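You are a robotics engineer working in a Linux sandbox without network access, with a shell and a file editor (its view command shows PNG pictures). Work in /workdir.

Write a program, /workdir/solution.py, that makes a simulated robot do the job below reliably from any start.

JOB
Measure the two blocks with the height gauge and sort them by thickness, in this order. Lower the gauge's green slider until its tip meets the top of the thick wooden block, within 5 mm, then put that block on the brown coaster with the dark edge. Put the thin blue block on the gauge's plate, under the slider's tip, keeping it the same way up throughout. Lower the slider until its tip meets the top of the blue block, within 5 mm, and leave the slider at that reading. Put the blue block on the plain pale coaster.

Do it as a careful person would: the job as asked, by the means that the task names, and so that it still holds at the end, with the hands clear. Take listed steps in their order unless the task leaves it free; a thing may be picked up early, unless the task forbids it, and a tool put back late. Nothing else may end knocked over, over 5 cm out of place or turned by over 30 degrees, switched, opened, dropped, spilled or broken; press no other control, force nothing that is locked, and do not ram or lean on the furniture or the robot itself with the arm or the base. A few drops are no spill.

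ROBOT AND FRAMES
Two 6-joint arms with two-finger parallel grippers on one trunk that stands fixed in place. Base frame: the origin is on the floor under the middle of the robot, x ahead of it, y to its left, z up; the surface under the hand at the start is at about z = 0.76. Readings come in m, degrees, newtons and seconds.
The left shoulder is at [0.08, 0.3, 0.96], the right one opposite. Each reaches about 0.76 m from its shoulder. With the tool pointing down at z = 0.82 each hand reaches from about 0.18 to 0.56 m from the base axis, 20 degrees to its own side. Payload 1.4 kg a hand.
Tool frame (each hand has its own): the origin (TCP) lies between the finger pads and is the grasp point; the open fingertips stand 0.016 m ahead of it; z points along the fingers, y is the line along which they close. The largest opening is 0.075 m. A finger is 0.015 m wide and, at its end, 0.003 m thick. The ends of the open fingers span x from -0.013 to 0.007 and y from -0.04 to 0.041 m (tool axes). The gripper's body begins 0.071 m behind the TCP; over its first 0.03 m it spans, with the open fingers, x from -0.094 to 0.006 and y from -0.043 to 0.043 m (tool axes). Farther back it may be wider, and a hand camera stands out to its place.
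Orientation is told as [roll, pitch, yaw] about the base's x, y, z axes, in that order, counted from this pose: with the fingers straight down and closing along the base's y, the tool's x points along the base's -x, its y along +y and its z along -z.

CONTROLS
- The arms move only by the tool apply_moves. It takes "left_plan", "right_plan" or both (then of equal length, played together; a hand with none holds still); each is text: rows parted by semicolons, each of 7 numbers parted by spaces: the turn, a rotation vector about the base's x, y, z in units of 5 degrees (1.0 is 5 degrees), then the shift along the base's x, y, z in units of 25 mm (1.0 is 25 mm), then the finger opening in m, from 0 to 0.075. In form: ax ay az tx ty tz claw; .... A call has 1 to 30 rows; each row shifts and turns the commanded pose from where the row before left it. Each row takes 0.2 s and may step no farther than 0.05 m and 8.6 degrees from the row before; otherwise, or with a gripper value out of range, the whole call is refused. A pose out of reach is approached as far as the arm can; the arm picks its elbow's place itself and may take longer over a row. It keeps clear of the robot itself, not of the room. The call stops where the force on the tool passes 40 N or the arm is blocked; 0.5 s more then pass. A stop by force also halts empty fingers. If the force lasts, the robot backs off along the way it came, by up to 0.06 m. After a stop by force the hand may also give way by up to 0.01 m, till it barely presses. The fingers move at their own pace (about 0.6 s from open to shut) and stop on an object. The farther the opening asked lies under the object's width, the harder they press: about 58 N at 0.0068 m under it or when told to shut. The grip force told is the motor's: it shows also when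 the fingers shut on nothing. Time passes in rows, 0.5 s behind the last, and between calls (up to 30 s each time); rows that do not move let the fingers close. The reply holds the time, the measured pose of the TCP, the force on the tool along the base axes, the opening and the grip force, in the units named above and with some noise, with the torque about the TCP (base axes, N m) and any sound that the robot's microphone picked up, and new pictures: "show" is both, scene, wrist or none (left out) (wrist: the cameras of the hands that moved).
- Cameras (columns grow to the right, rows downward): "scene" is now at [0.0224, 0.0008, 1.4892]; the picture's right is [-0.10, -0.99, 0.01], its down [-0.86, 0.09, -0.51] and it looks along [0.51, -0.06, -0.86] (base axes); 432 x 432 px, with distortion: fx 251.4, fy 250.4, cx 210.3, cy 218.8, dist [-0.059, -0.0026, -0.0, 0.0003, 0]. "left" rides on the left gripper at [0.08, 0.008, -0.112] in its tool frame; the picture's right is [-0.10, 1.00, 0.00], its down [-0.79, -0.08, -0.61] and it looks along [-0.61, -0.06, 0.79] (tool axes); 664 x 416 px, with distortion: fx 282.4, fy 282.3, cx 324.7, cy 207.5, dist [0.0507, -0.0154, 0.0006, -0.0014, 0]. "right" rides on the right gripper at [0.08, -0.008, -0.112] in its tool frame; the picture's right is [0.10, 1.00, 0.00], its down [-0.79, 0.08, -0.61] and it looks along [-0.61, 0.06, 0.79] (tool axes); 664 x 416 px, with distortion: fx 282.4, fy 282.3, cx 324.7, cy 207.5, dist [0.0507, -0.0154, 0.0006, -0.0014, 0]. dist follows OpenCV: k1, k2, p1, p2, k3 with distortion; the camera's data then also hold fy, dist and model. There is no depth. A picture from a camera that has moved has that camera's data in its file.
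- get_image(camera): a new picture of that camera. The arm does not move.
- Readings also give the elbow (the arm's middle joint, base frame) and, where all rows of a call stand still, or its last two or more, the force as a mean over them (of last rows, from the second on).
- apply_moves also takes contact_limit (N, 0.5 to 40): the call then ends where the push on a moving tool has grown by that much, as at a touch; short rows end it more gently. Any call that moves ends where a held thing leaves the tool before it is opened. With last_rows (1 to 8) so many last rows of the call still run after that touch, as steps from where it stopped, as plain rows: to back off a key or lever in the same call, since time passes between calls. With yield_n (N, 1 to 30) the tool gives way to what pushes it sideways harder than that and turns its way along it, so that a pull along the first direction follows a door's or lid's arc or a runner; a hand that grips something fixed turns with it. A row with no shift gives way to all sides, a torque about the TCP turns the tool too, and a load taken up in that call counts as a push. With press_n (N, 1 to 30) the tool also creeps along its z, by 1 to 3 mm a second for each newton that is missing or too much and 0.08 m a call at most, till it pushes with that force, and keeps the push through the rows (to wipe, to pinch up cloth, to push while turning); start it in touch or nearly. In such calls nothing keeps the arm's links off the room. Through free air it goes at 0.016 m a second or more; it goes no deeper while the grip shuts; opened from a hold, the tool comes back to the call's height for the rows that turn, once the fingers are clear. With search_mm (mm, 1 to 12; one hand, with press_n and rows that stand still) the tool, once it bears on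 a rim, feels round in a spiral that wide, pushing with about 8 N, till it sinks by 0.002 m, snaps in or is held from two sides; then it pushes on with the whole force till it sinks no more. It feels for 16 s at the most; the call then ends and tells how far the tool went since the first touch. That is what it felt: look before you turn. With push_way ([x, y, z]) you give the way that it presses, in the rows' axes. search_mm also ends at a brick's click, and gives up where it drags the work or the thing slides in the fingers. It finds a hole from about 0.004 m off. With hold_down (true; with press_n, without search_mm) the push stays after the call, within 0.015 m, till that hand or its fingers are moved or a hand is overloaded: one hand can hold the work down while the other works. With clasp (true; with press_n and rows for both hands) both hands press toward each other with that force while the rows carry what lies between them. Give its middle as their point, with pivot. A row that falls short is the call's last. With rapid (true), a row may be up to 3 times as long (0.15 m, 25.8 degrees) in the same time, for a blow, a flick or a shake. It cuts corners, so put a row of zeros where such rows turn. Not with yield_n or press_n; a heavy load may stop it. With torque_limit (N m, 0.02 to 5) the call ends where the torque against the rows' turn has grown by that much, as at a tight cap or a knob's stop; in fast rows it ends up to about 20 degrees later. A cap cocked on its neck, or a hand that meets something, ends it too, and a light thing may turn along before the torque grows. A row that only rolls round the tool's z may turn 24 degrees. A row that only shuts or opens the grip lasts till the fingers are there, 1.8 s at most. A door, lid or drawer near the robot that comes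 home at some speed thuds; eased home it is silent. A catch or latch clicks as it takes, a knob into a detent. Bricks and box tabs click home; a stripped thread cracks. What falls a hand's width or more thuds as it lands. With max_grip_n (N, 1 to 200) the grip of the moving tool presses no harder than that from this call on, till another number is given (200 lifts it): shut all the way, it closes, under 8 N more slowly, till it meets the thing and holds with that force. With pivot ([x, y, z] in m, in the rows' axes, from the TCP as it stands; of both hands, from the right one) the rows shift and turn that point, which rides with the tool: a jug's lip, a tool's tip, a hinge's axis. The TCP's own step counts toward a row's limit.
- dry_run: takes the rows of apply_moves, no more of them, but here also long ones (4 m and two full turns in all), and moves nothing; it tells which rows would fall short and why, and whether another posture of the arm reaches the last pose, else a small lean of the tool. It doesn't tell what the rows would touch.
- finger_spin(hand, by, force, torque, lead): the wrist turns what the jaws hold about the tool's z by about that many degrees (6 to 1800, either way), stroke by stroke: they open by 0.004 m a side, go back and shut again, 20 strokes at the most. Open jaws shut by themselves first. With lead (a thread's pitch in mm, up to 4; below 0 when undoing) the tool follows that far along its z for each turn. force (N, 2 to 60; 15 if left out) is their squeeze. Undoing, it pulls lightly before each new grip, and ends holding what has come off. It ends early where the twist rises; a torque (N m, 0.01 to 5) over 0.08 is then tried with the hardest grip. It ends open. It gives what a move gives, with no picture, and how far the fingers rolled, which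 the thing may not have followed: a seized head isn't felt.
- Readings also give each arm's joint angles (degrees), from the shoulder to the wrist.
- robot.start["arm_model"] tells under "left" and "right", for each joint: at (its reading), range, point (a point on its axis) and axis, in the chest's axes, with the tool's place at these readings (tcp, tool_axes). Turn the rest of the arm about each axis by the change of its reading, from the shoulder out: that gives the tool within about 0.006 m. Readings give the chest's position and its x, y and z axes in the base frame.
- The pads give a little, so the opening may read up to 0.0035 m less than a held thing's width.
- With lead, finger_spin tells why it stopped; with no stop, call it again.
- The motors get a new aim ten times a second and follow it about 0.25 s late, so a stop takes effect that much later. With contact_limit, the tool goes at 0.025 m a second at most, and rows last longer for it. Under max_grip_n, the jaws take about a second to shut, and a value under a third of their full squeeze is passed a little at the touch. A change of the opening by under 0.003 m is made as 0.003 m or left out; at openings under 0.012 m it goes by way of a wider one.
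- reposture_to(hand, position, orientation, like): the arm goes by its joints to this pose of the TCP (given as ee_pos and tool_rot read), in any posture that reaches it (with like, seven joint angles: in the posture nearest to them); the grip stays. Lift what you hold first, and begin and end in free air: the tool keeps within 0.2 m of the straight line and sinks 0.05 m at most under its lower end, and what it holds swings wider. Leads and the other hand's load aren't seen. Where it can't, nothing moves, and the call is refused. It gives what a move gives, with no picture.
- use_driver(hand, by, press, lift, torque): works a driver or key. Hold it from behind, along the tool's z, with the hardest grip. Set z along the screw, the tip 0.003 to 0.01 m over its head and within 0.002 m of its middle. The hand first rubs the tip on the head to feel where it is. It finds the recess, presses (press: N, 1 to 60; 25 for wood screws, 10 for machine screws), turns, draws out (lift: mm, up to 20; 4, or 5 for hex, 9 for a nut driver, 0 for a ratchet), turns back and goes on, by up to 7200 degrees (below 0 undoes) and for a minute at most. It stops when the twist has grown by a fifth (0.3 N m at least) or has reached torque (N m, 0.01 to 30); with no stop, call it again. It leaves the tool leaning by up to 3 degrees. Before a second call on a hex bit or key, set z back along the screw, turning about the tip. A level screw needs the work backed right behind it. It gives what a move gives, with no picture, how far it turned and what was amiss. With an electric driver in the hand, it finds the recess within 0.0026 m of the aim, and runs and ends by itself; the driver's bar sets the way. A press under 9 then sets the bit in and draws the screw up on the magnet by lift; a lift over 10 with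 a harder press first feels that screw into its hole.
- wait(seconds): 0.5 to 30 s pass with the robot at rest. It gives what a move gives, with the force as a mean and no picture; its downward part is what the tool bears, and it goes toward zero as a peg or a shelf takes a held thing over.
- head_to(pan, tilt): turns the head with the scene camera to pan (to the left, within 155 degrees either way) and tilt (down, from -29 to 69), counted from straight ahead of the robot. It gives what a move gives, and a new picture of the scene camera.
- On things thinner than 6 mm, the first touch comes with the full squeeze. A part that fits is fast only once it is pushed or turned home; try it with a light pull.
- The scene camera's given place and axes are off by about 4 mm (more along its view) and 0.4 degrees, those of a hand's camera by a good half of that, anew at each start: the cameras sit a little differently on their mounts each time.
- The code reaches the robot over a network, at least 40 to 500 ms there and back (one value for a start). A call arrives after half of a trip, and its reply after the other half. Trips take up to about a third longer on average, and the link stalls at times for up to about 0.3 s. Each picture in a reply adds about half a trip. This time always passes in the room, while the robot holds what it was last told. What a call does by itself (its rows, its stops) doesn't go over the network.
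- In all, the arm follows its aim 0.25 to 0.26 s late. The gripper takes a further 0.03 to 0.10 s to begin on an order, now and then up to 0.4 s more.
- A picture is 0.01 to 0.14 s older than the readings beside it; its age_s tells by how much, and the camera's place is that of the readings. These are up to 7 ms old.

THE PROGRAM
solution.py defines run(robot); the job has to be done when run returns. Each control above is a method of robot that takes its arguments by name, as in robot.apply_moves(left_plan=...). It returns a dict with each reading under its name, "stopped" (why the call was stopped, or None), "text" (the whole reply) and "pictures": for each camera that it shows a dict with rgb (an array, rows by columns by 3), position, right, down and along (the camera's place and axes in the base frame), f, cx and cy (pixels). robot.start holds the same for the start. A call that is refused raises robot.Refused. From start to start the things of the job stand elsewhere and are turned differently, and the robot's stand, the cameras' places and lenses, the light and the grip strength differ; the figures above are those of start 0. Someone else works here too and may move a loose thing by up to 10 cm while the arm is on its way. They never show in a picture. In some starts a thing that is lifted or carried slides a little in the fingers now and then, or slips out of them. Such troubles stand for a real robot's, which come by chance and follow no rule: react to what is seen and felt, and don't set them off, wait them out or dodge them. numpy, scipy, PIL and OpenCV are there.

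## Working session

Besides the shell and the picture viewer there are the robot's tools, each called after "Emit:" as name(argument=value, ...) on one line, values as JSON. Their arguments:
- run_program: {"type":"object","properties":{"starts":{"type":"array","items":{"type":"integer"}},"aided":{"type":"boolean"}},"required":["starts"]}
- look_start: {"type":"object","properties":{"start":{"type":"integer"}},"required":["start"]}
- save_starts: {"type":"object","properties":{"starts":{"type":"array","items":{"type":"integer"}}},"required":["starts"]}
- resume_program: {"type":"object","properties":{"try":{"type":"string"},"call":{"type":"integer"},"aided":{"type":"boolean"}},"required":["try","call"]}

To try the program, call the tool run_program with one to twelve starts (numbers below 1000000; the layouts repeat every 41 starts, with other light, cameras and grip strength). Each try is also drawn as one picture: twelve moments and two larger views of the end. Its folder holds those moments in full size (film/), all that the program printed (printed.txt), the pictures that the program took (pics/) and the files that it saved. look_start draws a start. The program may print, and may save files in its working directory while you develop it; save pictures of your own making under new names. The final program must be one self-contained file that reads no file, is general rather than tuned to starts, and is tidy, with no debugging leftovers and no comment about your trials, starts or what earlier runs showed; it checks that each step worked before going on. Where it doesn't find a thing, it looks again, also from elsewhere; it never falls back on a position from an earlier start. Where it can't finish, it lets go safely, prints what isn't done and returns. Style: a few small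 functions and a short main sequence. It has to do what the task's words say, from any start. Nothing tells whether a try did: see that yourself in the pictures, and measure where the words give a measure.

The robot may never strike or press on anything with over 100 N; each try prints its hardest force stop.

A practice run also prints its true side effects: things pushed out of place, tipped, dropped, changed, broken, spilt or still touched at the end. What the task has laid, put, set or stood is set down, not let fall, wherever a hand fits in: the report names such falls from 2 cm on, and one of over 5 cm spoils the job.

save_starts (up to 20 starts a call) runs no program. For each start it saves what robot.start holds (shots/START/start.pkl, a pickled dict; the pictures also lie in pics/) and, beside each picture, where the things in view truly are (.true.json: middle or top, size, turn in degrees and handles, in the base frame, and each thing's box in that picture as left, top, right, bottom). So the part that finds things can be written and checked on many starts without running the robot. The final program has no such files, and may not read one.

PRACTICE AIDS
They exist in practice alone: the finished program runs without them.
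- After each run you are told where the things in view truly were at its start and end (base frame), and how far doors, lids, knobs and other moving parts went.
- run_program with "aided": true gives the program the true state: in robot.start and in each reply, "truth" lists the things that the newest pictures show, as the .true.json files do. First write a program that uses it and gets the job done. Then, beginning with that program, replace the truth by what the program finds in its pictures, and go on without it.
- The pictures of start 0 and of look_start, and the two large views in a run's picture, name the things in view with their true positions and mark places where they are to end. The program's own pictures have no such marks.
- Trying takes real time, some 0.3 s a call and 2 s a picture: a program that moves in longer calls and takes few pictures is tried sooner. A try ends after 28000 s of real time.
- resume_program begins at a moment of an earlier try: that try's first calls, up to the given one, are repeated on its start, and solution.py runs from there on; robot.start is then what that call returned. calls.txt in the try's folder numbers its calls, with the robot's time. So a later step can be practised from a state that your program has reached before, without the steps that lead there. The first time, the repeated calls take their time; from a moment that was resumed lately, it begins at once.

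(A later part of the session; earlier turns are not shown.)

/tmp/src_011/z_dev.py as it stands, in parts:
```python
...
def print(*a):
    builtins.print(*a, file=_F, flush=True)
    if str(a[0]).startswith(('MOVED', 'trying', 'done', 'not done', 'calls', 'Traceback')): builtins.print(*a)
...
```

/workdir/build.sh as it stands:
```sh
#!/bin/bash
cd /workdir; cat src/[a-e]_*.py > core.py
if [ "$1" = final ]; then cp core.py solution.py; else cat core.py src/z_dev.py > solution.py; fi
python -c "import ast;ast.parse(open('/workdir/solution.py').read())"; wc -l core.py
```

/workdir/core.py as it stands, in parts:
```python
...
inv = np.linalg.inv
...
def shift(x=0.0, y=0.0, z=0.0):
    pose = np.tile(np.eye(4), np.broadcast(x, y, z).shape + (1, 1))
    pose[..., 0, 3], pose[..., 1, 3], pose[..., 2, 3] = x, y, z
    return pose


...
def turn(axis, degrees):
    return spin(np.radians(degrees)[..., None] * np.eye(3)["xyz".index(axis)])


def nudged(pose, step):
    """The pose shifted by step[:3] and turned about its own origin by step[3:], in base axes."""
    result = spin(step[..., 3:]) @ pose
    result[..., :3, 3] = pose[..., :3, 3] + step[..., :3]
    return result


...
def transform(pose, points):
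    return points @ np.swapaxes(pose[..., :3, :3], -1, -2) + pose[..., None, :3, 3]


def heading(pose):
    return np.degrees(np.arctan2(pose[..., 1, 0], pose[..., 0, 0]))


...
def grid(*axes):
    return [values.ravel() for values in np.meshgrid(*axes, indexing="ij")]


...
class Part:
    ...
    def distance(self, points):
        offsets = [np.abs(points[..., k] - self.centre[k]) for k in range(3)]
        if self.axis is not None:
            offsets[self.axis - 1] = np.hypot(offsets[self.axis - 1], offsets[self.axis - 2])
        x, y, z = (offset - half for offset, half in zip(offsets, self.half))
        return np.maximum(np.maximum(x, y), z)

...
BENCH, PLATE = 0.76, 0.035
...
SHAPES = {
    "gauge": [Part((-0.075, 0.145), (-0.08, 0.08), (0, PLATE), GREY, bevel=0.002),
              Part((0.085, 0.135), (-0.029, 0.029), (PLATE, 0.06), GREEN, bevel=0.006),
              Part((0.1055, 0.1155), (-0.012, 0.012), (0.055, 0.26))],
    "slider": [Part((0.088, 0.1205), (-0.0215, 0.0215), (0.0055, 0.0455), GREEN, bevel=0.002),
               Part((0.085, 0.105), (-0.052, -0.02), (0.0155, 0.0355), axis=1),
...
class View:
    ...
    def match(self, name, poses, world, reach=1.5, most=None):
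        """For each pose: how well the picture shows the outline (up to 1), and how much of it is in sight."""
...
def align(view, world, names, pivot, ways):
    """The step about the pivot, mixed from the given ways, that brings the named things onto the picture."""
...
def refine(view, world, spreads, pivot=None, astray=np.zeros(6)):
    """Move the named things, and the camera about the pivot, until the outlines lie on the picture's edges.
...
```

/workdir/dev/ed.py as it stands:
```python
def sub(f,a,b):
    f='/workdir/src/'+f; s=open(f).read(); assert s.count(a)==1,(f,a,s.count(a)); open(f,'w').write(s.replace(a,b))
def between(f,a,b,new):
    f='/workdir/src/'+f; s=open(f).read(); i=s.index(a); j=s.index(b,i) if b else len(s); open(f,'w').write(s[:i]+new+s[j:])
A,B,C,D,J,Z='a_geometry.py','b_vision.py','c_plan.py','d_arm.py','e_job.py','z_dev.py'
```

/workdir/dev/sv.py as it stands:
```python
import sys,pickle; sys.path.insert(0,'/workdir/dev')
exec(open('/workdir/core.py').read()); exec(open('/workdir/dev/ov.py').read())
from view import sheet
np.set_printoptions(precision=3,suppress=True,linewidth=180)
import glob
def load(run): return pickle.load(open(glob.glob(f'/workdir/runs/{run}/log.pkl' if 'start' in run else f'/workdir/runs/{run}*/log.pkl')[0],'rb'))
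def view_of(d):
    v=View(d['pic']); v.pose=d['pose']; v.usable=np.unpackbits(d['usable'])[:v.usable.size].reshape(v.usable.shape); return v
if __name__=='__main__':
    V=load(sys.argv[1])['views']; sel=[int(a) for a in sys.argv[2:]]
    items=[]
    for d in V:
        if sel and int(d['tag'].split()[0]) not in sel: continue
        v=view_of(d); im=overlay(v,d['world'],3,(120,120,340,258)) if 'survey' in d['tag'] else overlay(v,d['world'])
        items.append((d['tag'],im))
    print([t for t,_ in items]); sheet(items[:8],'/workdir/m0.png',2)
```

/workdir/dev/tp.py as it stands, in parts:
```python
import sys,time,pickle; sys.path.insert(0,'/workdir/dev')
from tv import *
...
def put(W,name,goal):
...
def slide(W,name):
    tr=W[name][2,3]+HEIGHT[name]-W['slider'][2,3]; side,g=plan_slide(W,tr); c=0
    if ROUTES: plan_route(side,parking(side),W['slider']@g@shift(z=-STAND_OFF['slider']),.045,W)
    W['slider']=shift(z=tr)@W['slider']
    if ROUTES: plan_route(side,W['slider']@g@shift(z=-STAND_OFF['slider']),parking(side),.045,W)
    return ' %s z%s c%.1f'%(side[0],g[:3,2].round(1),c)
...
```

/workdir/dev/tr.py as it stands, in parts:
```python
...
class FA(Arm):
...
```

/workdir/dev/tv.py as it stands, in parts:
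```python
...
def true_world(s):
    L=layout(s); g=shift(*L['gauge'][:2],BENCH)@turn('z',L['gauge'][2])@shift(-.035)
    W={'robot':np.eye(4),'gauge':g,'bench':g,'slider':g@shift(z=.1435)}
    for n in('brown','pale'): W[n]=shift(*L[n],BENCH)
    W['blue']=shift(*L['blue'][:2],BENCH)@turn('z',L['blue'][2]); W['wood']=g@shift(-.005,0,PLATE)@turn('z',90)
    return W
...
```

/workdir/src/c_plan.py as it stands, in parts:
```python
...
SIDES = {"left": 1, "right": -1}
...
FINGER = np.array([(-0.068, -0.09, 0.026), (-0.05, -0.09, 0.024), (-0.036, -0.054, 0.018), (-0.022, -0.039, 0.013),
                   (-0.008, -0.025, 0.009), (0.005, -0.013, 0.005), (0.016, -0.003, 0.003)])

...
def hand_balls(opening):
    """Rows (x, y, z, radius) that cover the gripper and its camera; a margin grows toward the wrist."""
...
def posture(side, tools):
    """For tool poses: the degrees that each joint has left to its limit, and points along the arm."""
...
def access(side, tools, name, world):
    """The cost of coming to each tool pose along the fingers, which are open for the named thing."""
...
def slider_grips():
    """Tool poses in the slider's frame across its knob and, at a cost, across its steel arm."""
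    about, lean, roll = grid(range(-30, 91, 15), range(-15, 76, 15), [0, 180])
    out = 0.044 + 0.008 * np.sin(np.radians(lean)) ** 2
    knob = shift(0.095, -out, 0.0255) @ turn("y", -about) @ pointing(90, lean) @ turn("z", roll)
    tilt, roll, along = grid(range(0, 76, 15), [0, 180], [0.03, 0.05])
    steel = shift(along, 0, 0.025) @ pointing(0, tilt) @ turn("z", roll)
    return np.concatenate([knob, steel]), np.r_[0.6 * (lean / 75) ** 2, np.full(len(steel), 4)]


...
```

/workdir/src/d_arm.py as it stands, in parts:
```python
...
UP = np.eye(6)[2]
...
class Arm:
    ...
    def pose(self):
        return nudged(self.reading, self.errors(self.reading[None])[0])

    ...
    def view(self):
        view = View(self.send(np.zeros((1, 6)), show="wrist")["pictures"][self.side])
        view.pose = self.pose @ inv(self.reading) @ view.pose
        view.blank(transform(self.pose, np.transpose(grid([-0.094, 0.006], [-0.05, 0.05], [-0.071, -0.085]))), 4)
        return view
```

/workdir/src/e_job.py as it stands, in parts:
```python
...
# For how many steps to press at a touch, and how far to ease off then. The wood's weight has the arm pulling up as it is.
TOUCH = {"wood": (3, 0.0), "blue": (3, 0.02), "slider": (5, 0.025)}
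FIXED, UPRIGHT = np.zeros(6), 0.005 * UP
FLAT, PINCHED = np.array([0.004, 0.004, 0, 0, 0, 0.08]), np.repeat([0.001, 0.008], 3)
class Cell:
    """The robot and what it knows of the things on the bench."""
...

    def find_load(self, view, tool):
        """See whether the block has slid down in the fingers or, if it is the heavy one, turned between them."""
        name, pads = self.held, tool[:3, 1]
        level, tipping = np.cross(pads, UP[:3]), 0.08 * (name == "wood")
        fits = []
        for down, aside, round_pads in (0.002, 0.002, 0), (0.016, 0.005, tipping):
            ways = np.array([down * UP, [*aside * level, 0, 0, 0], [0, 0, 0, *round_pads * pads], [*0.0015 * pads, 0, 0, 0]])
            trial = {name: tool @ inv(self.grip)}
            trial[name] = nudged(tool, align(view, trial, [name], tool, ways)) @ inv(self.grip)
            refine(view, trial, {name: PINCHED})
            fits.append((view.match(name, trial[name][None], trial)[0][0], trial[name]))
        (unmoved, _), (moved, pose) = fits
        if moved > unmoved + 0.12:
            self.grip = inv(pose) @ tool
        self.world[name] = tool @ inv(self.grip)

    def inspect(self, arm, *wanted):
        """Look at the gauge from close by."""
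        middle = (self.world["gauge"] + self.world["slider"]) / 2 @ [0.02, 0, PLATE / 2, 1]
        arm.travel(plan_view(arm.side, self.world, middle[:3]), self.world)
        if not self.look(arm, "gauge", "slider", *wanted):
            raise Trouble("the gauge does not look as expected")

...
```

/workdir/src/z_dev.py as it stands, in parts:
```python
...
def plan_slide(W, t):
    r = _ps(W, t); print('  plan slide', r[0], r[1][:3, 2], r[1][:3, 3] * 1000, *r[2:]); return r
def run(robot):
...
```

```bash
cd /workdir; for r in runs/011* runs/012*; do echo $r $(grep "plan slide" $r/detail.txt | sed 's/plan slide//; s/  */ /g' | cut -c1-50); done; cat > dev/ts.py <<'EOF'
import sys; sys.path.insert(0,'/workdir/dev')
from tp import *
for s in map(int,sys.argv[1:]):
    W=true_world(s); slide(W,'wood'); put(W,'wood',W['brown']@shift(z=.01)@turn('z',heading(W['gauge']))); W['blue']=W['gauge']@shift(-.002,0,PLATE)
    travel=-.079; tools,pen=slider_grips(); stages=[dict(W,slider=shift(z=travel*k)@W['slider']) for k in(0,.5,1)]; o='%2d'%s
    for lab,m in(('knob',pen<3),('steel',pen>3)):
        cost=np.array([sum(access(side,st['slider']@tools[m],'slider',st) for st in stages) for side in SIDES])+pen[m]%4
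        i,g=np.unravel_index(cost.argmin(),cost.shape); side=list(SIDES)[i]; T=np.array([st['slider']@tools[m][g]@shift(z=-b) for st in stages for b in(0,.02,.04,.065)])
        b=hand_balls(.045); sl,li=posture(side,T); P=np.concatenate([transform(T,b[:,:3]),li[:,:4]],1); R=np.r_[b[:,3],[.042]*4]
        gap=lambda n:min((p.distance(transform(inv(W[n]),P))-R).min() for p in SHAPES[n])*1000
        o+=' | %s %s %s c%.1f wood %.0f gauge %.0f bench %.0f blue %.0f slack %.0f'%(lab,side[0],tools[m][g][:3,2].round(1),cost.min(),gap('wood'),gap('gauge'),gap('bench'),gap('blue'),sl.min())
    print(o,flush=True)
EOF
python dev/ts.py 0 1 2 3 4 5 9 10 13 15 18 22 23 25 31 33 36
```

```text
runs/011_start1 right [ 0.3 0.9 -0.4] [ 95. -50. 25.5] 0.34494945 left [ 0.9 0. -0.5] [ 95. -44. 25.5] 0.6858156098
runs/011_start10 right [ 0.5 0.7 -0.5] [ 95. -48. 25.5] 0.31049299 right [-0.2 0.7 -0.7] [ 95. -48. 25.5] 0.93265872
runs/011_start11 right [ 0.3 0.9 -0.4] [ 95. -50. 25.5] 0.34020922 right [ 0.5 0.7 -0.5] [ 95. -48. 25.5] 0.48624533
runs/011_start12 right [ 0.5 0.7 -0.5] [ 95. -48. 25.5] 0.30902176 left [ 0.9 0. -0.5] [ 95. -44. 25.5] 0.6237537389
runs/011_start14 left [ 0.7 0. -0.7] [ 95. -44. 25.5] 0.2987964306 left [ 0.7 0. -0.7] [ 95. -44. 25.5] 0.3984311877
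runs/011_start17 right [ 0.4 0.9 -0.3] [ 95. -50. 25.5] 0.43201899 right [ 0.6 0.7 -0.4] [ 95. -48. 25.5] 0.90411368
runs/011_start2 right [ 0.5 0.7 -0.5] [ 95. -48. 25.5] 0.33759914 left [ 0.9 0. -0.5] [ 95. -44. 25.5] 0.6908837657
runs/012_start13 right [ 0.5 0.7 -0.5] [ 95. -48. 25.5] left [ 0.9 0. -0.5] [ 95. -44. 25.5] left [ 0.9 0. -0.5] [ 95. -44. 25.5]
runs/012_start15 right [ 0.5 0.7 -0.5] [ 95. -48. 25.5] right [ 0.5 0.7 -0.5] [ 95. -48. 25.5] right [ 0.5 0.7 -0.5] [ 95. -48. 25.5]
runs/012_start16 right [ 0.5 0.7 -0.5] [ 95. -48. 25.5] left [ 0.7 0. -0.7] [ 95. -44. 25.5] left [ 0.7 0. -0.7] [ 95. -44. 25.5]
runs/012_start18 right [ 0.4 0.9 -0.4] [ 95. -50. 25.5] right [ 0.4 0.9 -0.3] [ 95. -50. 25.5] right [ 0.4 0.9 -0.3] [ 95. -50. 25.5]
runs/012_start19 right [ 0.5 0.7 -0.5] [ 95. -48. 25.5] left [ 0.9 0. -0.5] [ 95. -44. 25.5] left [ 0.9 0. -0.5] [ 95. -44. 25.5]
runs/012_start20 left [ 0.7 0. -0.7] [ 95. -44. 25.5] left [ 0.7 0. -0.7] [ 95. -44. 25.5] left [ 0.5 0. -0.9] [ 95. -44. 25.5]
runs/012_start21 right [ 0.5 0.7 -0.5] [ 95. -48. 25.5] right [ 0.5 0.7 -0.5] [ 95. -48. 25.5] right [ 0.5 0.7 -0.5] [ 95. -48. 25.5]
runs/012_start23 right [ 0.5 0.7 -0.5] [ 95. -48. 25.5] right [ 0.5 0.7 -0.5] [ 95. -48. 25.5] left [ 0.7 0. -0.7] [ 95. -44. 25.5]
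 0 | knob l [ 0.7  0.  -0.7] c2.6 wood 16 gauge 7 bench 47 blue 22 slack 16 | steel l [ 0.7  0.  -0.7] c0.4 wood 71 gauge 22 bench 59 blue 23 slack 49
 1 | knob l [ 1.   0.  -0.3] c2.6 wood 24 gauge 7 bench 42 blue 14 slack 18 | steel l [ 0.9  0.  -0.5] c0.7 wood 73 gauge 25 bench 39 blue 16 slack 36
 2 | knob l [ 0.9  0.  -0.5] c2.7 wood 21 gauge 7 bench 46 blue 14 slack 15 | steel l [ 0.9  0.  -0.5] c0.7 wood 115 gauge 25 bench 39 blue 16 slack 36
 3 | knob l [ 0.9  0.  -0.5] c3.5 wood 8 gauge 7 bench 46 blue 14 slack 15 | steel l [ 0.9  0.  -0.5] c0.8 wood 56 gauge 25 bench 39 blue 16 slack 36
 4 | knob l [ 0.7  0.  -0.7] c2.7 wood 12 gauge 7 bench 47 blue 22 slack 21 | steel l [ 0.7  0.  -0.7] c0.6 wood 61 gauge 22 bench 59 blue 23 slack 36
 5 | knob l [ 0.9  0.  -0.5] c2.6 wood 19 gauge 7 bench 46 blue 14 slack 22 | steel l [ 0.9  0.  -0.5] c0.7 wood 71 gauge 25 bench 39 blue 16 slack 48
 9 | knob l [ 0.9 -0.3 -0.2] c128.8 wood 2 gauge 5 bench 43 blue -2 slack 9 | steel l [ 1.   0.  -0.3] c2.4 wood 58 gauge 12 bench 1 blue 16 slack 25
10 | knob r [-0.4  0.7 -0.6] c4.6 wood 5 gauge 6 bench 14 blue 45 slack 25 | steel l [ 0.7  0.  -0.7] c0.7 wood 45 gauge 24 bench 59 blue 12 slack 38
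13 | knob l [ 0.9  0.  -0.5] c3.3 wood 8 gauge 7 bench 46 blue 14 slack 22 | steel l [ 0.9  0.  -0.5] c0.7 wood 55 gauge 25 bench 39 blue 16 slack 48
15 | knob l [ 0.7  0.  -0.7] c1.8 wood 89 gauge 7 bench 47 blue 22 slack 17 | steel l [ 0.7  0.  -0.7] c0.5 wood 175 gauge 24 bench 59 blue 12 slack 38
18 | knob l [ 1.   0.  -0.3] c2.8 wood 86 gauge 7 bench 42 blue 14 slack 15 | steel l [ 1.   0.  -0.3] c2.3 wood 158 gauge 12 bench 1 blue 16 slack 25
22 | knob r [ 0.5  0.7 -0.5] c1.6 wood 18 gauge 6 bench 46 blue 27 slack 45 | steel l [ 0.7  0.  -0.7] c0.6 wood 202 gauge 24 bench 59 blue 12 slack 30
23 | knob l [ 0.7  0.  -0.7] c1.8 wood 73 gauge 7 bench 47 blue 22 slack 17 | steel l [ 0.7  0.  -0.7] c0.5 wood 159 gauge 24 bench 59 blue 12 slack 38
25 | knob l [ 0.9  0.  -0.5] c2.6 wood 14 gauge 7 bench 46 blue 14 slack 22 | steel l [ 0.9  0.  -0.5] c0.6 wood 97 gauge 25 bench 39 blue 16 slack 48
31 | knob r [ 0.   0.9 -0.5] c1.3 wood 36 gauge 11 bench 40 blue 42 slack 51 | steel l [ 0.7  0.  -0.7] c0.5 wood 151 gauge 24 bench 59 blue 12 slack 38
33 | knob l [ 0.9  0.  -0.5] c3.6 wood 5 gauge 7 bench 46 blue 14 slack 18 | steel l [ 0.9  0.  -0.5] c0.8 wood 51 gauge 25 bench 39 blue 16 slack 43
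36 | knob l [ 0.7  0.  -0.7] c1.7 wood 113 gauge 7 bench 47 blue 22 slack 17 | steel l [ 0.7  0.  -0.7] c0.5 wood 197 gauge 24 bench 59 blue 12 slack 38
```

```bash
cd /workdir; python - <<'EOF'
import sys; sys.path.insert(0,'/workdir/dev')
from ed import *
sub(C,"np.full(len(steel), 4)","np.full(len(steel), 2)")
EOF
./build.sh; cat dev/sf.py; cat dev/tr.py; python dev/sf.py 012_start18:96 012_start18:98 012_start18:104 012_start18:135
```

```text
1016 core.py
import sys; sys.path.insert(0,'/workdir/dev')
from sv import *
items=[]
for a in sys.argv[1:]:
    run,n=a.split(':'); d=[d for d in load(run)['views'] if d['tag'].split()[0]==n][0]; v=view_of(d)
    im=overlay(v,d['world'],3,(120,120,340,258)) if 'survey' in d['tag'] else overlay(v,d['world'],2)
    if 'survey' not in d['tag']: im=cv2.resize(cv2.dilate(np.uint8((im==(255,0,255)).all(2)),np.ones((2,2)))[...,None]*np.uint8([255,0,255])|im,(664,416),interpolation=cv2.INTER_AREA)
    items.append((a+' '+d['tag'],im))
sheet(items,'/workdir/m0.png',2)
# replay hand looks offline: python dev/tr.py 'pattern' [held]
import sys; sys.path.insert(0,'/workdir/dev')
from sv import *
np.set_printoptions(precision=1,suppress=True,linewidth=200)
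class FA(Arm):
    def __init__(s,d):
        s.b=b=d['before']; s.d=d; s.side=b['side']; s.reading=b['reading']; s.width=b['width']; s.p=b['pose']
    pose=property(lambda s:s.p)
    def doubt(s): return s.b['doubt']
    def learn(s,p,w): s.p=p; s.w=w
    def send(s,*a,**k): return {'pictures':{s.side:s.d['pic']}}
_vi=View.__init__
def vi(s,p): _vi(s,p); View.last=s
View.__init__=vi
def replay(d,grip=None):
    c=Cell.__new__(Cell); b=d['before']; c.world=dict(b['world']); c.held=b['held']; c.grip=b['grip'] if grip is None else grip; a=FA(d)
    return c,a,c.look(a,*b['wanted'])
def scores(W): return ' '.join('%s %.2f/%.2f'%(n[:2],*[x[0] for x in View.last.match(n,W[n][None],W)]) for n in W if n in EDGES and n!='robot')
if __name__=='__main__':
  for run in sorted(glob.glob('/workdir/runs/'+sys.argv[1])):
    g0=None
    for d in load(run.split('/')[-1])['views']:
        b=d['before']
        if not b or not b['held']: g0=None; continue
        if g0 is None: g0=b['grip']
        if not b['wanted']: continue
        c,a,ok=replay(d,g0); T=d['truth']; n,s=b['held'],b['wanted'][0]
        rel=(c.world[n]-c.world[s])[:3,3]; 
        e=(rel-np.subtract(T[n][:3],T[s][:3]))*1000 if s in T else ''
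        print(run[19:],d['tag'].split()[0],n,s,ok,'relerr',e,'corr',difference(b['pose'],a.pose)[:3]*1000,'CH'*(c.grip is not g0),'%s %.2f/%.2f'%(s,*np.ravel(View.last.match(s,c.world[s][None],c.world))),'tilt',T[n][4])
```

View /workdir/m0.png

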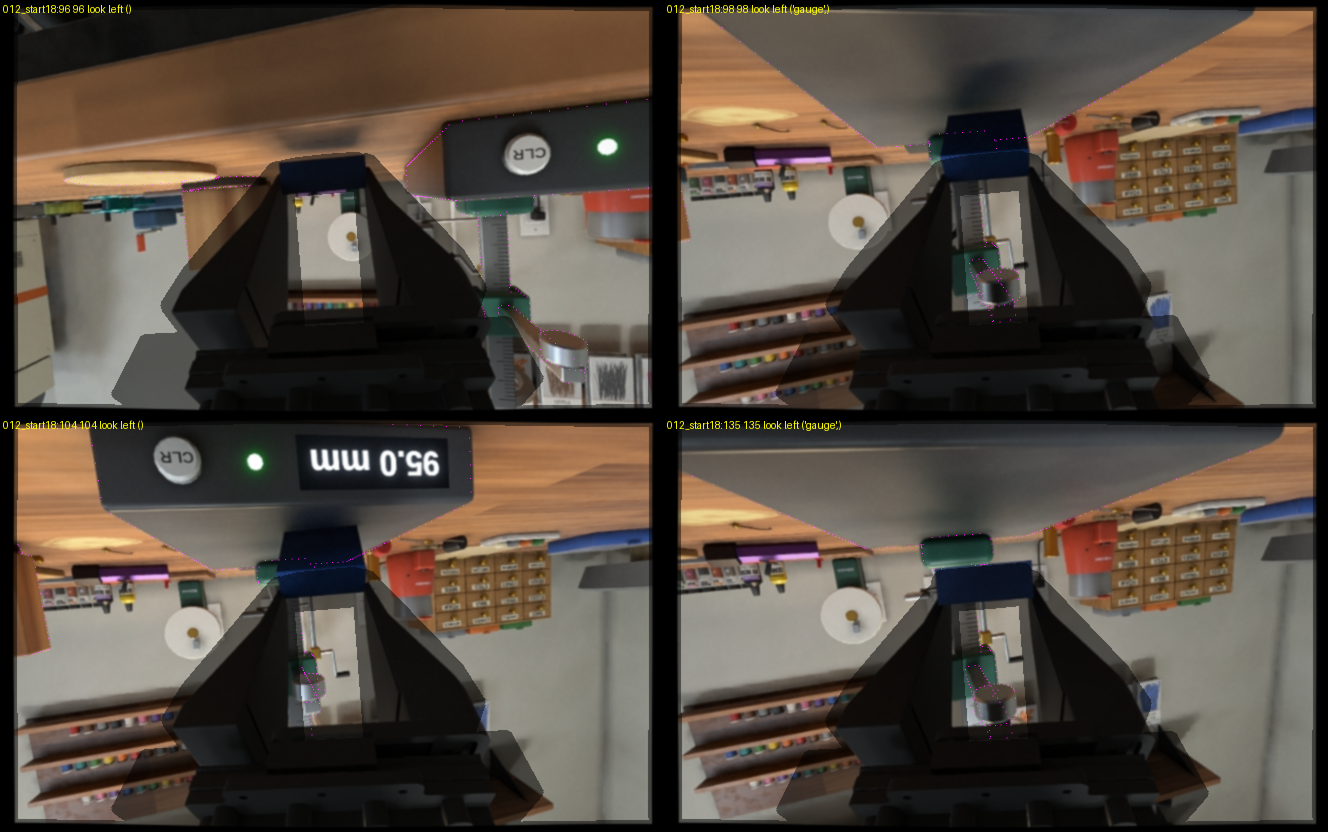

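```bash
cd /workdir; cat dev/lead.py; cat > dev/fp.py <<'EOF'
import sys,pickle,re,glob,numpy as np
np.set_printoptions(precision=0,suppress=True,linewidth=220)
for run in sorted(glob.glob('/workdir/runs/'+sys.argv[1])):
    L=pickle.load(open(run+'/log.pkl','rb'))['log']; T=open(run+'/detail.txt').read()
    for m in re.finditer(r'\[(\d+)\] took slider (\w+).*?\[(\d+)\] pressed',T,re.S):
        a,side,b=int(m[1]),m[2],int(m[3]); F=np.array([L[n-1][2][side+'_contact_force'] for n in range(a,b+2)]); P=np.array([L[n-1][2][side+'_ee_pos'] for n in range(a,b+2)])*1000
        S=[np.array([r.split() for r in L[n-1][1][side+'_plan'].split(';')],float).sum(0)[3:6]*25 for n in range(a+1,b+1)]
        print(run[14:],side[0],'n',b-a,'cmd lat',np.sum(S,0)[:2],'moved',(P[-2]-P[0]),'F press',F[-3],'eased',F[-2],'open jump',P[-1]-P[-2])
EOF
python dev/fp.py '01[12]*'
```

```text
import sys; sys.path.insert(0,'/workdir/dev')
from sv import *
np.set_printoptions(precision=1,suppress=True,linewidth=180)
L=load(sys.argv[1])['log']; a,b=int(sys.argv[2]),int(sys.argv[3])
def rd(r,s): return shift(*r[s+'_ee_pos'])@spin(Rotation.from_euler('xyz',r[s+'_tool_rot'],degrees=True).as_rotvec())@DOWN
s0=int(glob.glob(f'/workdir/runs/{sys.argv[1]}')[0].split('start')[1])
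aim={}; last={}
for n,(k,kw,r) in enumerate(L,1):
    for s in SIDES:
        if s+'_plan' in kw:
            rows=np.array([[float(v) for v in x.split()] for x in kw[s+'_plan'].split(';')])
            if s not in aim: aim[s]=last.get(s)
            if aim[s] is None: 
                aim[s]=rd(r,s); continue
            for w in rows: aim[s]=nudged(aim[s],np.r_[w[3:6]*.025,np.radians(w[:3]*5)])
            R=rd(r,s)
            if any('out of reach' in q for q in r): aim[s]=R
            d=difference(R,aim[s])
            if a<=n<=b: print(n,s[0],len(rows),'cmd',rows[:,3:6].sum(0)*25,'moved',(R-last[s])[:3,3]*1000,'lead',d[:3]*1000,np.degrees(d[3:]),'F',np.array(r[s+'_contact_force']),'w %.1f'%(r[s+'_gripper_width']*1000),r['stopped'] or '')
            if r['stopped']: aim[s]=R
    for s in SIDES:
        if s+'_ee_pos' in r: last[s]=rd(r,s)
011_start1 r n 6 cmd lat [-0.  0.] moved [  1.  -1. -14.] F press [-9. -4.  9.] eased [-11.  -4.   1.] open jump [ 0. -0.  1.]
011_start1 l n 8 cmd lat [-0.  0.] moved [  4.   1. -82.] F press [-24.  14.  16.] eased [-6.  2.  4.] open jump [-2. -1. -8.]
011_start10 r n 6 cmd lat [ 0. -0.] moved [ -0.   1. -14.] F press [-6. -1.  7.] eased [-6. -4.  1.] open jump [-0.  1.  0.]
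011_start10 r n 7 cmd lat [0. 1.] moved [  0.   1. -83.] F press [-4. -3. 10.] eased [-5. -3.  4.] open jump [3. 1. 1.]
011_start11 r n 7 cmd lat [-0. -0.] moved [  1.  -1. -14.] F press [-8. -2.  8.] eased [-6. -2.  2.] open jump [0. 0. 0.]
011_start11 r n 6 cmd lat [-1. -1.] moved [ -0.   1. -78.] F press [-6. -1.  9.] eased [-3.  0.  2.] open jump [ 6. -5.  9.]
011_start12 r n 6 cmd lat [-0. -0.] moved [  0.   0. -14.] F press [-5. -1.  8.] eased [-5. -0.  0.] open jump [-0.  1.  0.]
011_start12 l n 8 cmd lat [-1. -0.] moved [  4.  -0. -71.] F press [-20.  14.  14.] eased [-10.   7.   6.] open jump [-3. -4. -4.]
011_start14 l n 7 cmd lat [-0. -0.] moved [  0.   0. -14.] F press [-4. -1.  9.] eased [-12.   3.  -0.] open jump [ 0. -1. -1.]
011_start14 l n 6 cmd lat [0. 1.] moved [  1.  -0. -82.] F press [-4. -0.  7.] eased [-4.  1.  1.] open jump [-0.  0. -0.]
011_start17 r n 6 cmd lat [ 0. -0.] moved [  0.   0. -13.] F press [-11.  -3.   7.] eased [-10.  -3.  -0.] open jump [-0.  2. -2.]
011_start17 r n 6 cmd lat [ 1. -0.] moved [  0.   1. -79.] F press [-13.  -5.   8.] eased [-7. -1.  2.] open jump [ 2.  0. -3.]
011_start2 r n 6 cmd lat [-0. -0.] moved [  0.   0. -13.] F press [-6. -1.  9.] eased [-1.  1.  2.] open jump [ 1.  1. -0.]
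011_start2 l n 8 cmd lat [0. 0.] moved [  4.  -2. -82.] F press [-20.  14.  14.] eased [-7.  4.  6.] open jump [-1.  0. -1.]
012_start13 r n 8 cmd lat [ 0. -0.] moved [  0.   0. -13.] F press [-14.  -5.  14.] eased [-6. -2.  1.] open jump [ 1. -0. -2.]
012_start13 l n 10 cmd lat [-2.  0.] moved [  4.  -2. -84.] F press [-20.  15.  13.] eased [-7.  4.  4.] open jump [-1. -2. -3.]
012_start15 r n 8 cmd lat [ 0. -1.] moved [  0.   1. -14.] F press [-12.  -4.  12.] eased [-6. -2.  0.] open jump [-1.  1.  0.]
012_start15 r n 8 cmd lat [-0. -1.] moved [ -0.   1. -82.] F press [-14.  -5.  14.] eased [-7. -2.  3.] open jump [ 4. -4.  9.]
012_start16 r n 9 cmd lat [-1.  0.] moved [  1.   0. -16.] F press [-10.  -3.  12.] eased [-10.  -5.   1.] open jump [-0.  0. -4.]
012_start16 l n 9 cmd lat [1. 1.] moved [  1.   0. -76.] F press [-9.  7. 14.] eased [-8.  6.  5.] open jump [-1.  1. -3.]
012_start18 r n 9 cmd lat [ 0. -0.] moved [  0.  -0. -14.] F press [-14.  -5.  11.] eased [-17.  -6.   2.] open jump [-0.  1.  1.]
012_start18 r n 10 cmd lat [-0. -1.] moved [  6.   2. -80.] F press [-24.  -8.  12.] eased [ 3.  3. -0.] open jump [ -2.   1. -10.]
012_start19 r n 8 cmd lat [ 0. -0.] moved [  0.   1. -14.] F press [-10.  -3.   8.] eased [-10.  -5.   0.] open jump [-0.  0.  1.]
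012_start19 l n 8 cmd lat [1. 0.] moved [  2.  -1. -80.] F press [-19.  14.  14.] eased [-6.  4.  4.] open jump [ 0.  0. -1.]
012_start20 l n 8 cmd lat [ 0. -0.] moved [  1.   0. -15.] F press [-8. -2. 11.] eased [-8.  2.  0.] open jump [ 0. -0. -0.]
012_start20 l n 8 cmd lat [1. 0.] moved [  1.  -1. -82.] F press [-13.  -2.  14.] eased [-4. -2.  2.] open jump [ 4.  2. -0.]
012_start21 r n 8 cmd lat [ 0. -0.] moved [  0.   0. -14.] F press [-12.  -3.  11.] eased [-8. -3.  1.] open jump [ 1.  0. -2.]
012_start21 r n 8 cmd lat [ 1. -0.] moved [  0.   1. -83.] F press [-15.  -4.  14.] eased [-6. -1.  6.] open jump [ 5. -5.  9.]
012_start23 r n 8 cmd lat [ 0. -0.] moved [  0.   0. -15.] F press [-10.  -3.  11.] eased [-10.  -6.   1.] open jump [-1.  1.  1.]
012_start23 r n 8 cmd lat [ 1. -0.] moved [  0.   1. -83.] F press [-16.  -4.  14.] eased [-6.  1.  2.] open jump [ 3. -4.  9.]
```

```bash
cd /workdir; cat > solution.py <<'EOF'
def run(robot):
    robot.get_image(camera="right")
    for w in (0.026, 0.034, 0.045):
        r = robot.apply_moves(right_plan=f"0 0 0 0 0 0 {w}", show="wrist")
        print(w, r["right_ee_pos"], r["right_contact_force"], r["right_gripper_width"])
EOF
```

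```text
(no output)
```

Emit:
resume_program(try="012_start23", call=112)

```text
start 23: the program ran to its end; ended at 285 s after 4 calls; force stops 0; side effects: gauge is still touched; gauge slider is still touched; picture: runs/013_start23/film.png
truly, at the start (base frame, m): gauge slider middle [0.579, -0.021, 0.926], slid to 0.0015 (shut 0.0, open 0.109); wood block middle [0.523, 0.042, 0.842], turned -135.0 degrees; coaster middle [0.419, -0.231, 0.765], turned -65.0 degrees; printed mounting block middle [0.321, -0.068, 0.768], turned 14.0 degrees; gauge plate top [0.527, 0.039, 0.795], turned -135.0 degrees; birch coaster blank middle [0.232, -0.222, 0.764], turned 145.0 degrees; whip finisher middle [0.438, -0.343, 0.764], turned -131.0 degrees; resin head fly middle [0.454, -0.428, 0.775], turned -135.0 degrees; dubbing pick middle [0.328, -0.442, 0.764], turned -140.0 degrees; bead head hook middle [0.528, -0.224, 0.762], turned 135.0 degrees; cork pad middle [0.467, -0.438, 0.766], turned -135.0 degrees; resin head fly middle [0.474, -0.448, 0.775], turned -135.0 degrees; ultraviolet torch switch middle [0.575, -0.337, 0.792], turned to -18.0 degrees (shut -18.0, open 18.0); ultraviolet torch middle [0.576, -0.336, 0.773], turned -60.0 degrees; gauge clear button middle [0.437, 0.058, 0.778], slid to -0.0 (shut 0.0, open 0.003); hook hone middle [0.58, -0.509, 0.768], turned -55.0 degrees
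truly, at the end (base frame, m): gauge slider middle [0.58, -0.021, 0.833], slid to 0.0938 (shut 0.0, open 0.109); wood block middle [0.425, -0.231, 0.817], turned -134.0 degrees; coaster middle [0.42, -0.231, 0.765], turned -65.0 degrees; printed mounting block middle [0.53, 0.041, 0.803], turned 45.0 degrees; gauge plate top [0.527, 0.039, 0.795], turned -135.0 degrees; birch coaster blank middle [0.232, -0.222, 0.764], turned 145.0 degrees; height gauge middle [0.552, 0.014, 0.89], turned -135.0 degrees; gauge clear button middle [0.438, 0.058, 0.778], slid to -0.0 (shut 0.0, open 0.003); bobbin holder middle [0.761, -0.038, 0.767], turned -125.0 degrees; rotary vise middle [0.771, -0.191, 0.858], turned -45.0 degrees; rotary vise cam lever middle [0.779, -0.197, 0.925], turned to 70.0 degrees (shut 0.0, open 70.0); rotary vise crank middle [0.801, -0.161, 0.947], turned to 0.0 degrees (shut 0.0, open 360.0); hair stacker middle [0.87, -0.049, 0.788], turned -135.0 degrees; bobbin holder middle [0.846, 0.06, 0.767], turned -143.0 degrees; deer hair bunch middle [0.919, 0.035, 0.764], turned -45.0 degrees; drying wheel clip disc middle [0.745, -0.448, 0.895], turned to -0.0 degrees (shut 0.0, open 360.0)
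truly, parts that move: gauge slider slides from 0 (shut) to 109 (open) mm: 1.5 at the start, 1.3 to 94.2 on the way, 93.8 at the end; ultraviolet torch switch turns from -18 (shut) to 18 (open) degrees: -18 at the start, -18 to -18 on the way, -18 at the end; gauge clear button slides from 0 (shut) to 3 (open) mm: -0 at the start, -0 to -0 on the way, -0 at the end; line winder cradle turns from 0 (shut) to 360 (open) degrees: 0 at the start, 0 to 0 on the way, 0 at the end; line winder crank turns from 0 (shut) to 360 (open) degrees: 0 at the start, 0 to 0 on the way, 0 at the end; rotary vise crank turns from 0 (shut) to 360 (open) degrees: 0 at the start, 0 to 0 on the way, 0 at the end; rotary vise cam lever turns from 0 (shut) to 70 (open) degrees: 70 at the start, 70 to 70 on the way, 70 at the end; drying wheel clip disc turns from 0 (shut) to 360 (open) degrees: -0 at the start, -0 to -0 on the way, -0 at the end
0.026 [0.5617, -0.0572, 0.8486] [-1.9, -1.3, 1.7] 0.0262
0.034 [0.5628, -0.0585, 0.8511] [-1.0, -0.2, 1.1] 0.0343
0.045 [0.5643, -0.0596, 0.8552] [-2.1, -1.6, 1.9] 0.0451
```

```bash
cd /workdir; ./build.sh; ls runs/013_start23/pics; python - <<'EOF'
import cv2,glob,numpy as np
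fs=sorted(glob.glob('/workdir/runs/013_start23/pics/*right.png'))[-4:]
ims=[cv2.resize(cv2.imread(f)[60:300,200:460],None,fx=2.3,fy=2.3,interpolation=cv2.INTER_CUBIC) for f in fs]
ims=[np.uint8(255*(i/255.)**.65) for i in ims]
cv2.imwrite('/workdir/m0.png',np.vstack([np.hstack(ims[:2]),np.hstack(ims[2:])]))
EOF
```

```text
1016 core.py
144_right.json
144_right.png
145_right.json
145_right.png
146_right.json
146_right.png
147_right.json
147_right.png
```

View /workdir/m0.png

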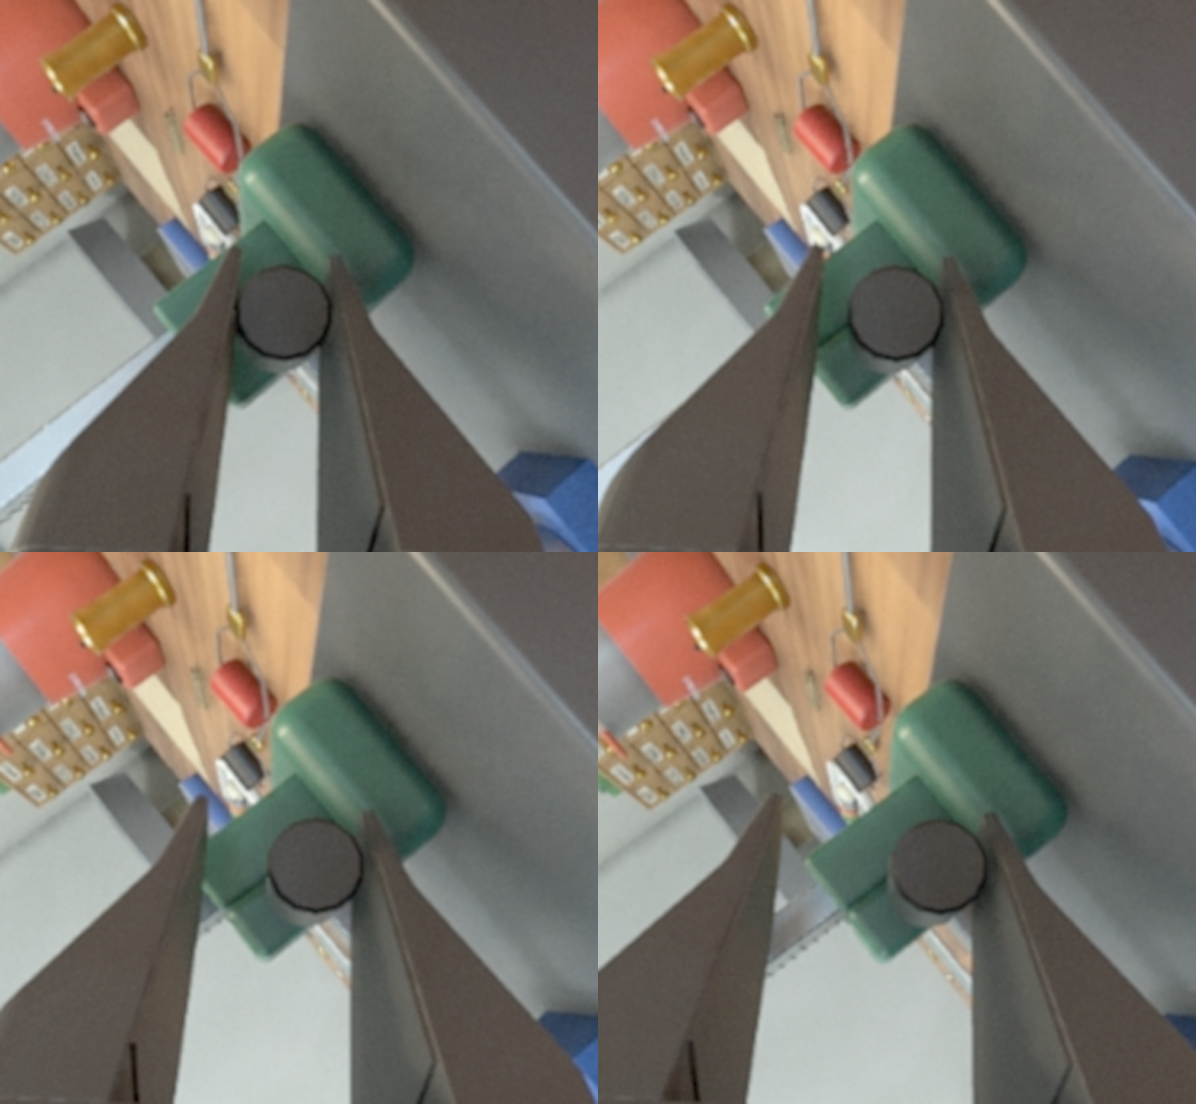

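```bash
cd /workdir; python - <<'EOF'
import sys; sys.path.insert(0,'/workdir/dev')
from ed import *
sub(C,"(0.005, -0.013, 0.005), (0.016, -0.003, 0.003)])","(0.005, -0.016, 0.005), (0.016, -0.011, 0.003)])")
sub(C,"out = 0.044 + 0.008 * np.sin(np.radians(lean)) ** 2","out = 0.044 + 0.008 * np.abs(np.sin(np.radians(lean)))")
sub(J,'"slider": (5, 0.025)','"slider": (4, 0.02)')
EOF
./build.sh; sed -i 's/pen<3/pen<1/; s/pen>3/pen>1/; s/pen\[m\]%4/pen[m]/' dev/ts.py; (python dev/ts.py 0 1 2 3 4 5 6 8 9 10 11 13 > /tmp/a.txt & python dev/ts.py 14 15 17 18 20 21 22 23 25 31 33 36 > /tmp/b.txt; wait); cat /tmp/a.txt /tmp/b.txt
```

```text
1016 core.py
 0 | knob l [ 0.7  0.  -0.7] c2.6 wood 16 gauge 7 bench 47 blue 22 slack 16 | steel l [ 0.7  0.  -0.7] c2.5 wood 71 gauge 24 bench 59 blue 12 slack 55
 1 | knob l [ 1.   0.  -0.3] c2.6 wood 24 gauge 7 bench 42 blue 14 slack 18 | steel l [ 0.9  0.  -0.5] c2.7 wood 73 gauge 25 bench 39 blue 16 slack 36
 2 | knob l [ 0.9  0.  -0.5] c2.7 wood 21 gauge 7 bench 46 blue 14 slack 15 | steel l [ 0.9  0.  -0.5] c2.7 wood 115 gauge 25 bench 39 blue 16 slack 36
 3 | knob l [ 0.9  0.  -0.5] c3.5 wood 8 gauge 7 bench 46 blue 14 slack 15 | steel l [ 0.9  0.  -0.5] c2.8 wood 56 gauge 25 bench 39 blue 16 slack 36
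 4 | knob l [ 0.7  0.  -0.7] c2.7 wood 12 gauge 7 bench 47 blue 22 slack 21 | steel l [ 0.7  0.  -0.7] c2.6 wood 61 gauge 24 bench 59 blue 12 slack 43
 5 | knob l [ 0.9  0.  -0.5] c2.6 wood 19 gauge 7 bench 46 blue 14 slack 22 | steel l [ 0.9  0.  -0.5] c2.7 wood 71 gauge 25 bench 39 blue 16 slack 48
 6 | knob l [ 0.7  0.  -0.7] c2.4 wood 21 gauge 7 bench 47 blue 22 slack 17 | steel l [ 0.7  0.  -0.7] c2.5 wood 89 gauge 24 bench 59 blue 12 slack 38
 8 | knob l [ 0.5  0.  -0.9] c2.6 wood 13 gauge 7 bench 50 blue 30 slack 20 | steel l [ 0.5  0.  -0.9] c2.6 wood 45 gauge 21 bench 58 blue 12 slack 42
 9 | knob l [ 0.9 -0.3 -0.2] c125.3 wood 0 gauge 7 bench 43 blue -2 slack 10 | steel l [ 1.   0.  -0.3] c4.4 wood 58 gauge 12 bench 1 blue 16 slack 25
10 | knob r [ 0.4  0.5 -0.8] c4.7 wood -0 gauge 5 bench 48 blue 33 slack 33 | steel l [ 0.7  0.  -0.7] c2.7 wood 45 gauge 24 bench 59 blue 12 slack 38
11 | knob l [ 1.   0.  -0.3] c2.1 wood 61 gauge 7 bench 42 blue 14 slack 18 | steel l [ 0.9  0.  -0.5] c2.7 wood 119 gauge 25 bench 39 blue 16 slack 36
13 | knob l [ 0.9  0.  -0.5] c3.3 wood 8 gauge 7 bench 46 blue 14 slack 22 | steel l [ 0.9  0.  -0.5] c2.7 wood 55 gauge 25 bench 39 blue 16 slack 48
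14 | knob l [ 0.7  0.  -0.7] c1.2 wood 115 gauge 7 bench 47 blue 22 slack 35 | steel l [ 0.7  0.  -0.7] c2.4 wood 209 gauge 24 bench 59 blue 12 slack 53
15 | knob l [ 0.7  0.  -0.7] c1.8 wood 89 gauge 7 bench 47 blue 22 slack 17 | steel l [ 0.7  0.  -0.7] c2.5 wood 175 gauge 24 bench 59 blue 12 slack 38
17 | knob l [ 1.   0.  -0.3] c2.8 wood 72 gauge 7 bench 42 blue 14 slack 15 | steel l [ 1.   0.  -0.3] c4.3 wood 166 gauge 12 bench 1 blue 16 slack 25
18 | knob l [ 1.   0.  -0.3] c2.8 wood 86 gauge 7 bench 42 blue 14 slack 15 | steel l [ 1.   0.  -0.3] c4.3 wood 158 gauge 12 bench 1 blue 16 slack 25
20 | knob l [ 0.7  0.  -0.7] c1.1 wood 103 gauge 7 bench 47 blue 22 slack 35 | steel l [ 0.7  0.  -0.7] c2.4 wood 195 gauge 24 bench 59 blue 12 slack 47
21 | knob l [ 0.9  0.  -0.5] c2.0 wood 82 gauge 7 bench 46 blue 14 slack 15 | steel l [ 0.9  0.  -0.5] c2.7 wood 157 gauge 25 bench 39 blue 16 slack 36
22 | knob r [ 0.4  0.7 -0.6] c1.9 wood 15 gauge 8 bench 49 blue 32 slack 38 | steel l [ 0.7  0.  -0.7] c2.6 wood 202 gauge 24 bench 59 blue 12 slack 30
23 | knob l [ 0.7  0.  -0.7] c1.8 wood 73 gauge 7 bench 47 blue 22 slack 17 | steel l [ 0.7  0.  -0.7] c2.5 wood 159 gauge 24 bench 59 blue 12 slack 38
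25 | knob l [ 0.9  0.  -0.5] c2.6 wood 14 gauge 7 bench 46 blue 14 slack 22 | steel l [ 0.9  0.  -0.5] c2.6 wood 97 gauge 25 bench 39 blue 16 slack 48
31 | knob r [ 0.   0.9 -0.5] c1.5 wood 36 gauge 10 bench 40 blue 42 slack 51 | steel l [ 0.7  0.  -0.7] c2.5 wood 151 gauge 24 bench 59 blue 12 slack 38
33 | knob l [ 0.9  0.  -0.5] c3.6 wood 5 gauge 7 bench 46 blue 14 slack 18 | steel l [ 0.9  0.  -0.5] c2.8 wood 51 gauge 25 bench 39 blue 16 slack 43
36 | knob l [ 0.7  0.  -0.7] c1.7 wood 113 gauge 7 bench 47 blue 22 slack 17 | steel l [ 0.7  0.  -0.7] c2.5 wood 197 gauge 24 bench 59 blue 12 slack 38
```

```bash
cd /workdir; python - <<'EOF'
import sys; sys.path.insert(0,'/workdir/dev')
from ed import *
sub(C,"grid(range(0, 76, 15), [0, 180], [0.03, 0.05])","grid([0, 15, 30, 45, 60, 68], [0, 180], [0.03, 0.05])")
between(J,"    def find_load","    def inspect",'''    def find_load(self, view, tool):
        """See whether the held block has slid down in the fingers or turned between them."""
        name, pads = self.held, tool[:3, 1]
        ways = np.array([UP, [*np.cross(pads, UP[:3]), 0, 0, 0], [*pads, 0, 0, 0], [0, 0, 0, *pads]])
        fits = []
        for sizes in (0.002, 0.002, 0.0015, 0), (0.016, 0.005, 0.0015, TIPPING[name]):
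            trial = {name: tool @ inv(self.grip)}
            trial[name] = nudged(tool, align(view, trial, [name], tool, np.diag(sizes) @ ways)) @ inv(self.grip)
            refine(view, trial, {name: PINCHED})
            fits.append((view.match(name, trial[name][None], trial)[0][0], trial[name]))
        (unmoved, _), (moved, pose) = fits
        if moved > unmoved + 0.12:
            self.grip = inv(pose) @ tool
        self.world[name] = tool @ inv(self.grip)

''')
sub(J,'FIXED, UPRIGHT =','# How far a block may turn between the fingers when it slips, in radians.\nTIPPING = {"wood": 0.08, "blue": 0.35}\nFIXED, UPRIGHT =')
EOF
./build.sh; cat > dev/tr2.py <<'EOF'
import sys; sys.path.insert(0,'/workdir/dev')
from tr import *
for run in sorted(glob.glob('/workdir/runs/'+sys.argv[1])):
    g0=None; o=run[19:]
    for d in load(run.split('/')[-1])['views']:
        b=d['before']
        if not b or not b['held']: g0=None; continue
        if g0 is None: g0=b['grip']
        if b['held']!='blue': continue
        c=Cell.__new__(Cell); c.world=dict(b['world']); c.held='blue'; c.grip=g0; a=FA(d); v=a.view(); c.find_load(v,a.pose)
        P=c.world['blue']; o+=' | %s T%d'%(d['tag'].split()[0],d['truth']['blue'][4])
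        if c.grip is not g0: o+=' CH tilt %.0f %s'%(np.degrees(np.arccos(P[2,2])),(P-a.pose@inv(g0))[:3,3]*1000)
    print(o,flush=True)
EOF
python dev/tr2.py '011*' > /tmp/a.txt & python dev/tr2.py '012*' > /tmp/b.txt; wait; cat /tmp/a.txt /tmp/b.txt; python dev/ts.py 9 17
```

```text
1017 core.py
tart1 | 87 T0 | 89 T1 | 140 T0 CH tilt 11 [-2.5  2.1 -2.6] | 142 T2 CH tilt 15 [-1.7  1.3 -5.2]
tart10 | 76 T0 | 78 T2 | 129 T1 | 131 T1
tart11 | 79 T0 | 81 T1 | 130 T1 | 132 T2
tart12 | 72 T1 | 74 T3 | 76 T3 | 78 T0 | 129 T0 CH tilt 10 [-1.9  1.3 -3. ] | 131 T2 CH tilt 13 [-1.4  1.5 -4.5]
tart14 | 73 T0 | 76 T1 | 124 T1 | 126 T1
tart17 | 72 T1 | 74 T0 | 123 T1 | 126 T2
tart2 | 73 T0 | 75 T1 | 126 T0 | 128 T2
tart13 | 81 T1 | 83 T1 | 138 T0 CH tilt 9 [-1.3  1.5 -3.2] | 140 T2 CH tilt 13 [-0.   0.6 -4.4]
tart15 | 76 T1 | 78 T1 | 130 T1 CH tilt 20 [ 1.1  3.1 -7. ] | 132 T1
tart16 | 82 T0 | 84 T2 | 142 T1 CH tilt 13 [-0.4  0.9 -4.3] | 144 T1 CH tilt 15 [-0.2 -0.2 -4.8]
tart18 | 96 T1 | 98 T39 | 104 T38 | 133 T2 | 135 T1 | 190 T2 CH tilt 9 [-1.2  1.4 -6. ] | 192 T4 CH tilt 7 [-0.5  0.2 -6.1]
tart19 | 79 T0 | 81 T2 | 134 T1 CH tilt 5 [-2.2 -0.4 -9.4] | 136 T2 CH tilt 9 [ -1.7  -2.7 -11.2]
tart20 | 80 T0 | 82 T1 | 135 T0 | 138 T2 CH tilt 6 [ 5.3 -3.3 -2. ]
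tart21 | 79 T0 | 81 T1 | 133 T1 CH tilt 10 [-0.6  1.8 -2.5] | 135 T2 CH tilt 14 [-0.8  2.  -4.5]
tart23 | 78 T1 | 80 T2 | 135 T0 | 137 T1
 9 | knob l [ 0.9 -0.3 -0.2] c125.3 wood 0 gauge 7 bench 43 blue -2 slack 10 | steel l [ 0.9  0.  -0.4] c3.5 wood 59 gauge 20 bench 18 blue 16 slack 15
17 | knob l [ 1.   0.  -0.3] c2.8 wood 72 gauge 7 bench 42 blue 14 slack 15 | steel l [ 0.9  0.  -0.4] c3.4 wood 166 gauge 20 bench 18 blue 16 slack 15
```

```bash
cd /workdir; python - <<'EOF'
import sys; sys.path.insert(0,'/workdir/dev')
from ed import *
sub(J,'# How far a block may turn between the fingers when it slips, in radians.\nTIPPING = {"wood": 0.08, "blue": 0.35}\n','')
sub(J,'TIPPING[name])','0.08 * (name == "wood"))')
sub(J,'See whether the held block has slid down in the fingers or turned between them.','See whether the block has slid down in the fingers or, if it is the heavy one, turned between them.')
EOF
./build.sh; python dev/tr2.py '011*' > /tmp/a.txt & python dev/tr2.py '012*' > /tmp/b.txt; wait; cat /tmp/a.txt /tmp/b.txt | grep CH; grep -h -o "grip change.*" runs/01[12]*/detail.txt | sort | uniq -c | sort -rn | head
```

```text
1015 core.py
     99 grip change [0. 0. 0.] [0. 0. 0.]
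```

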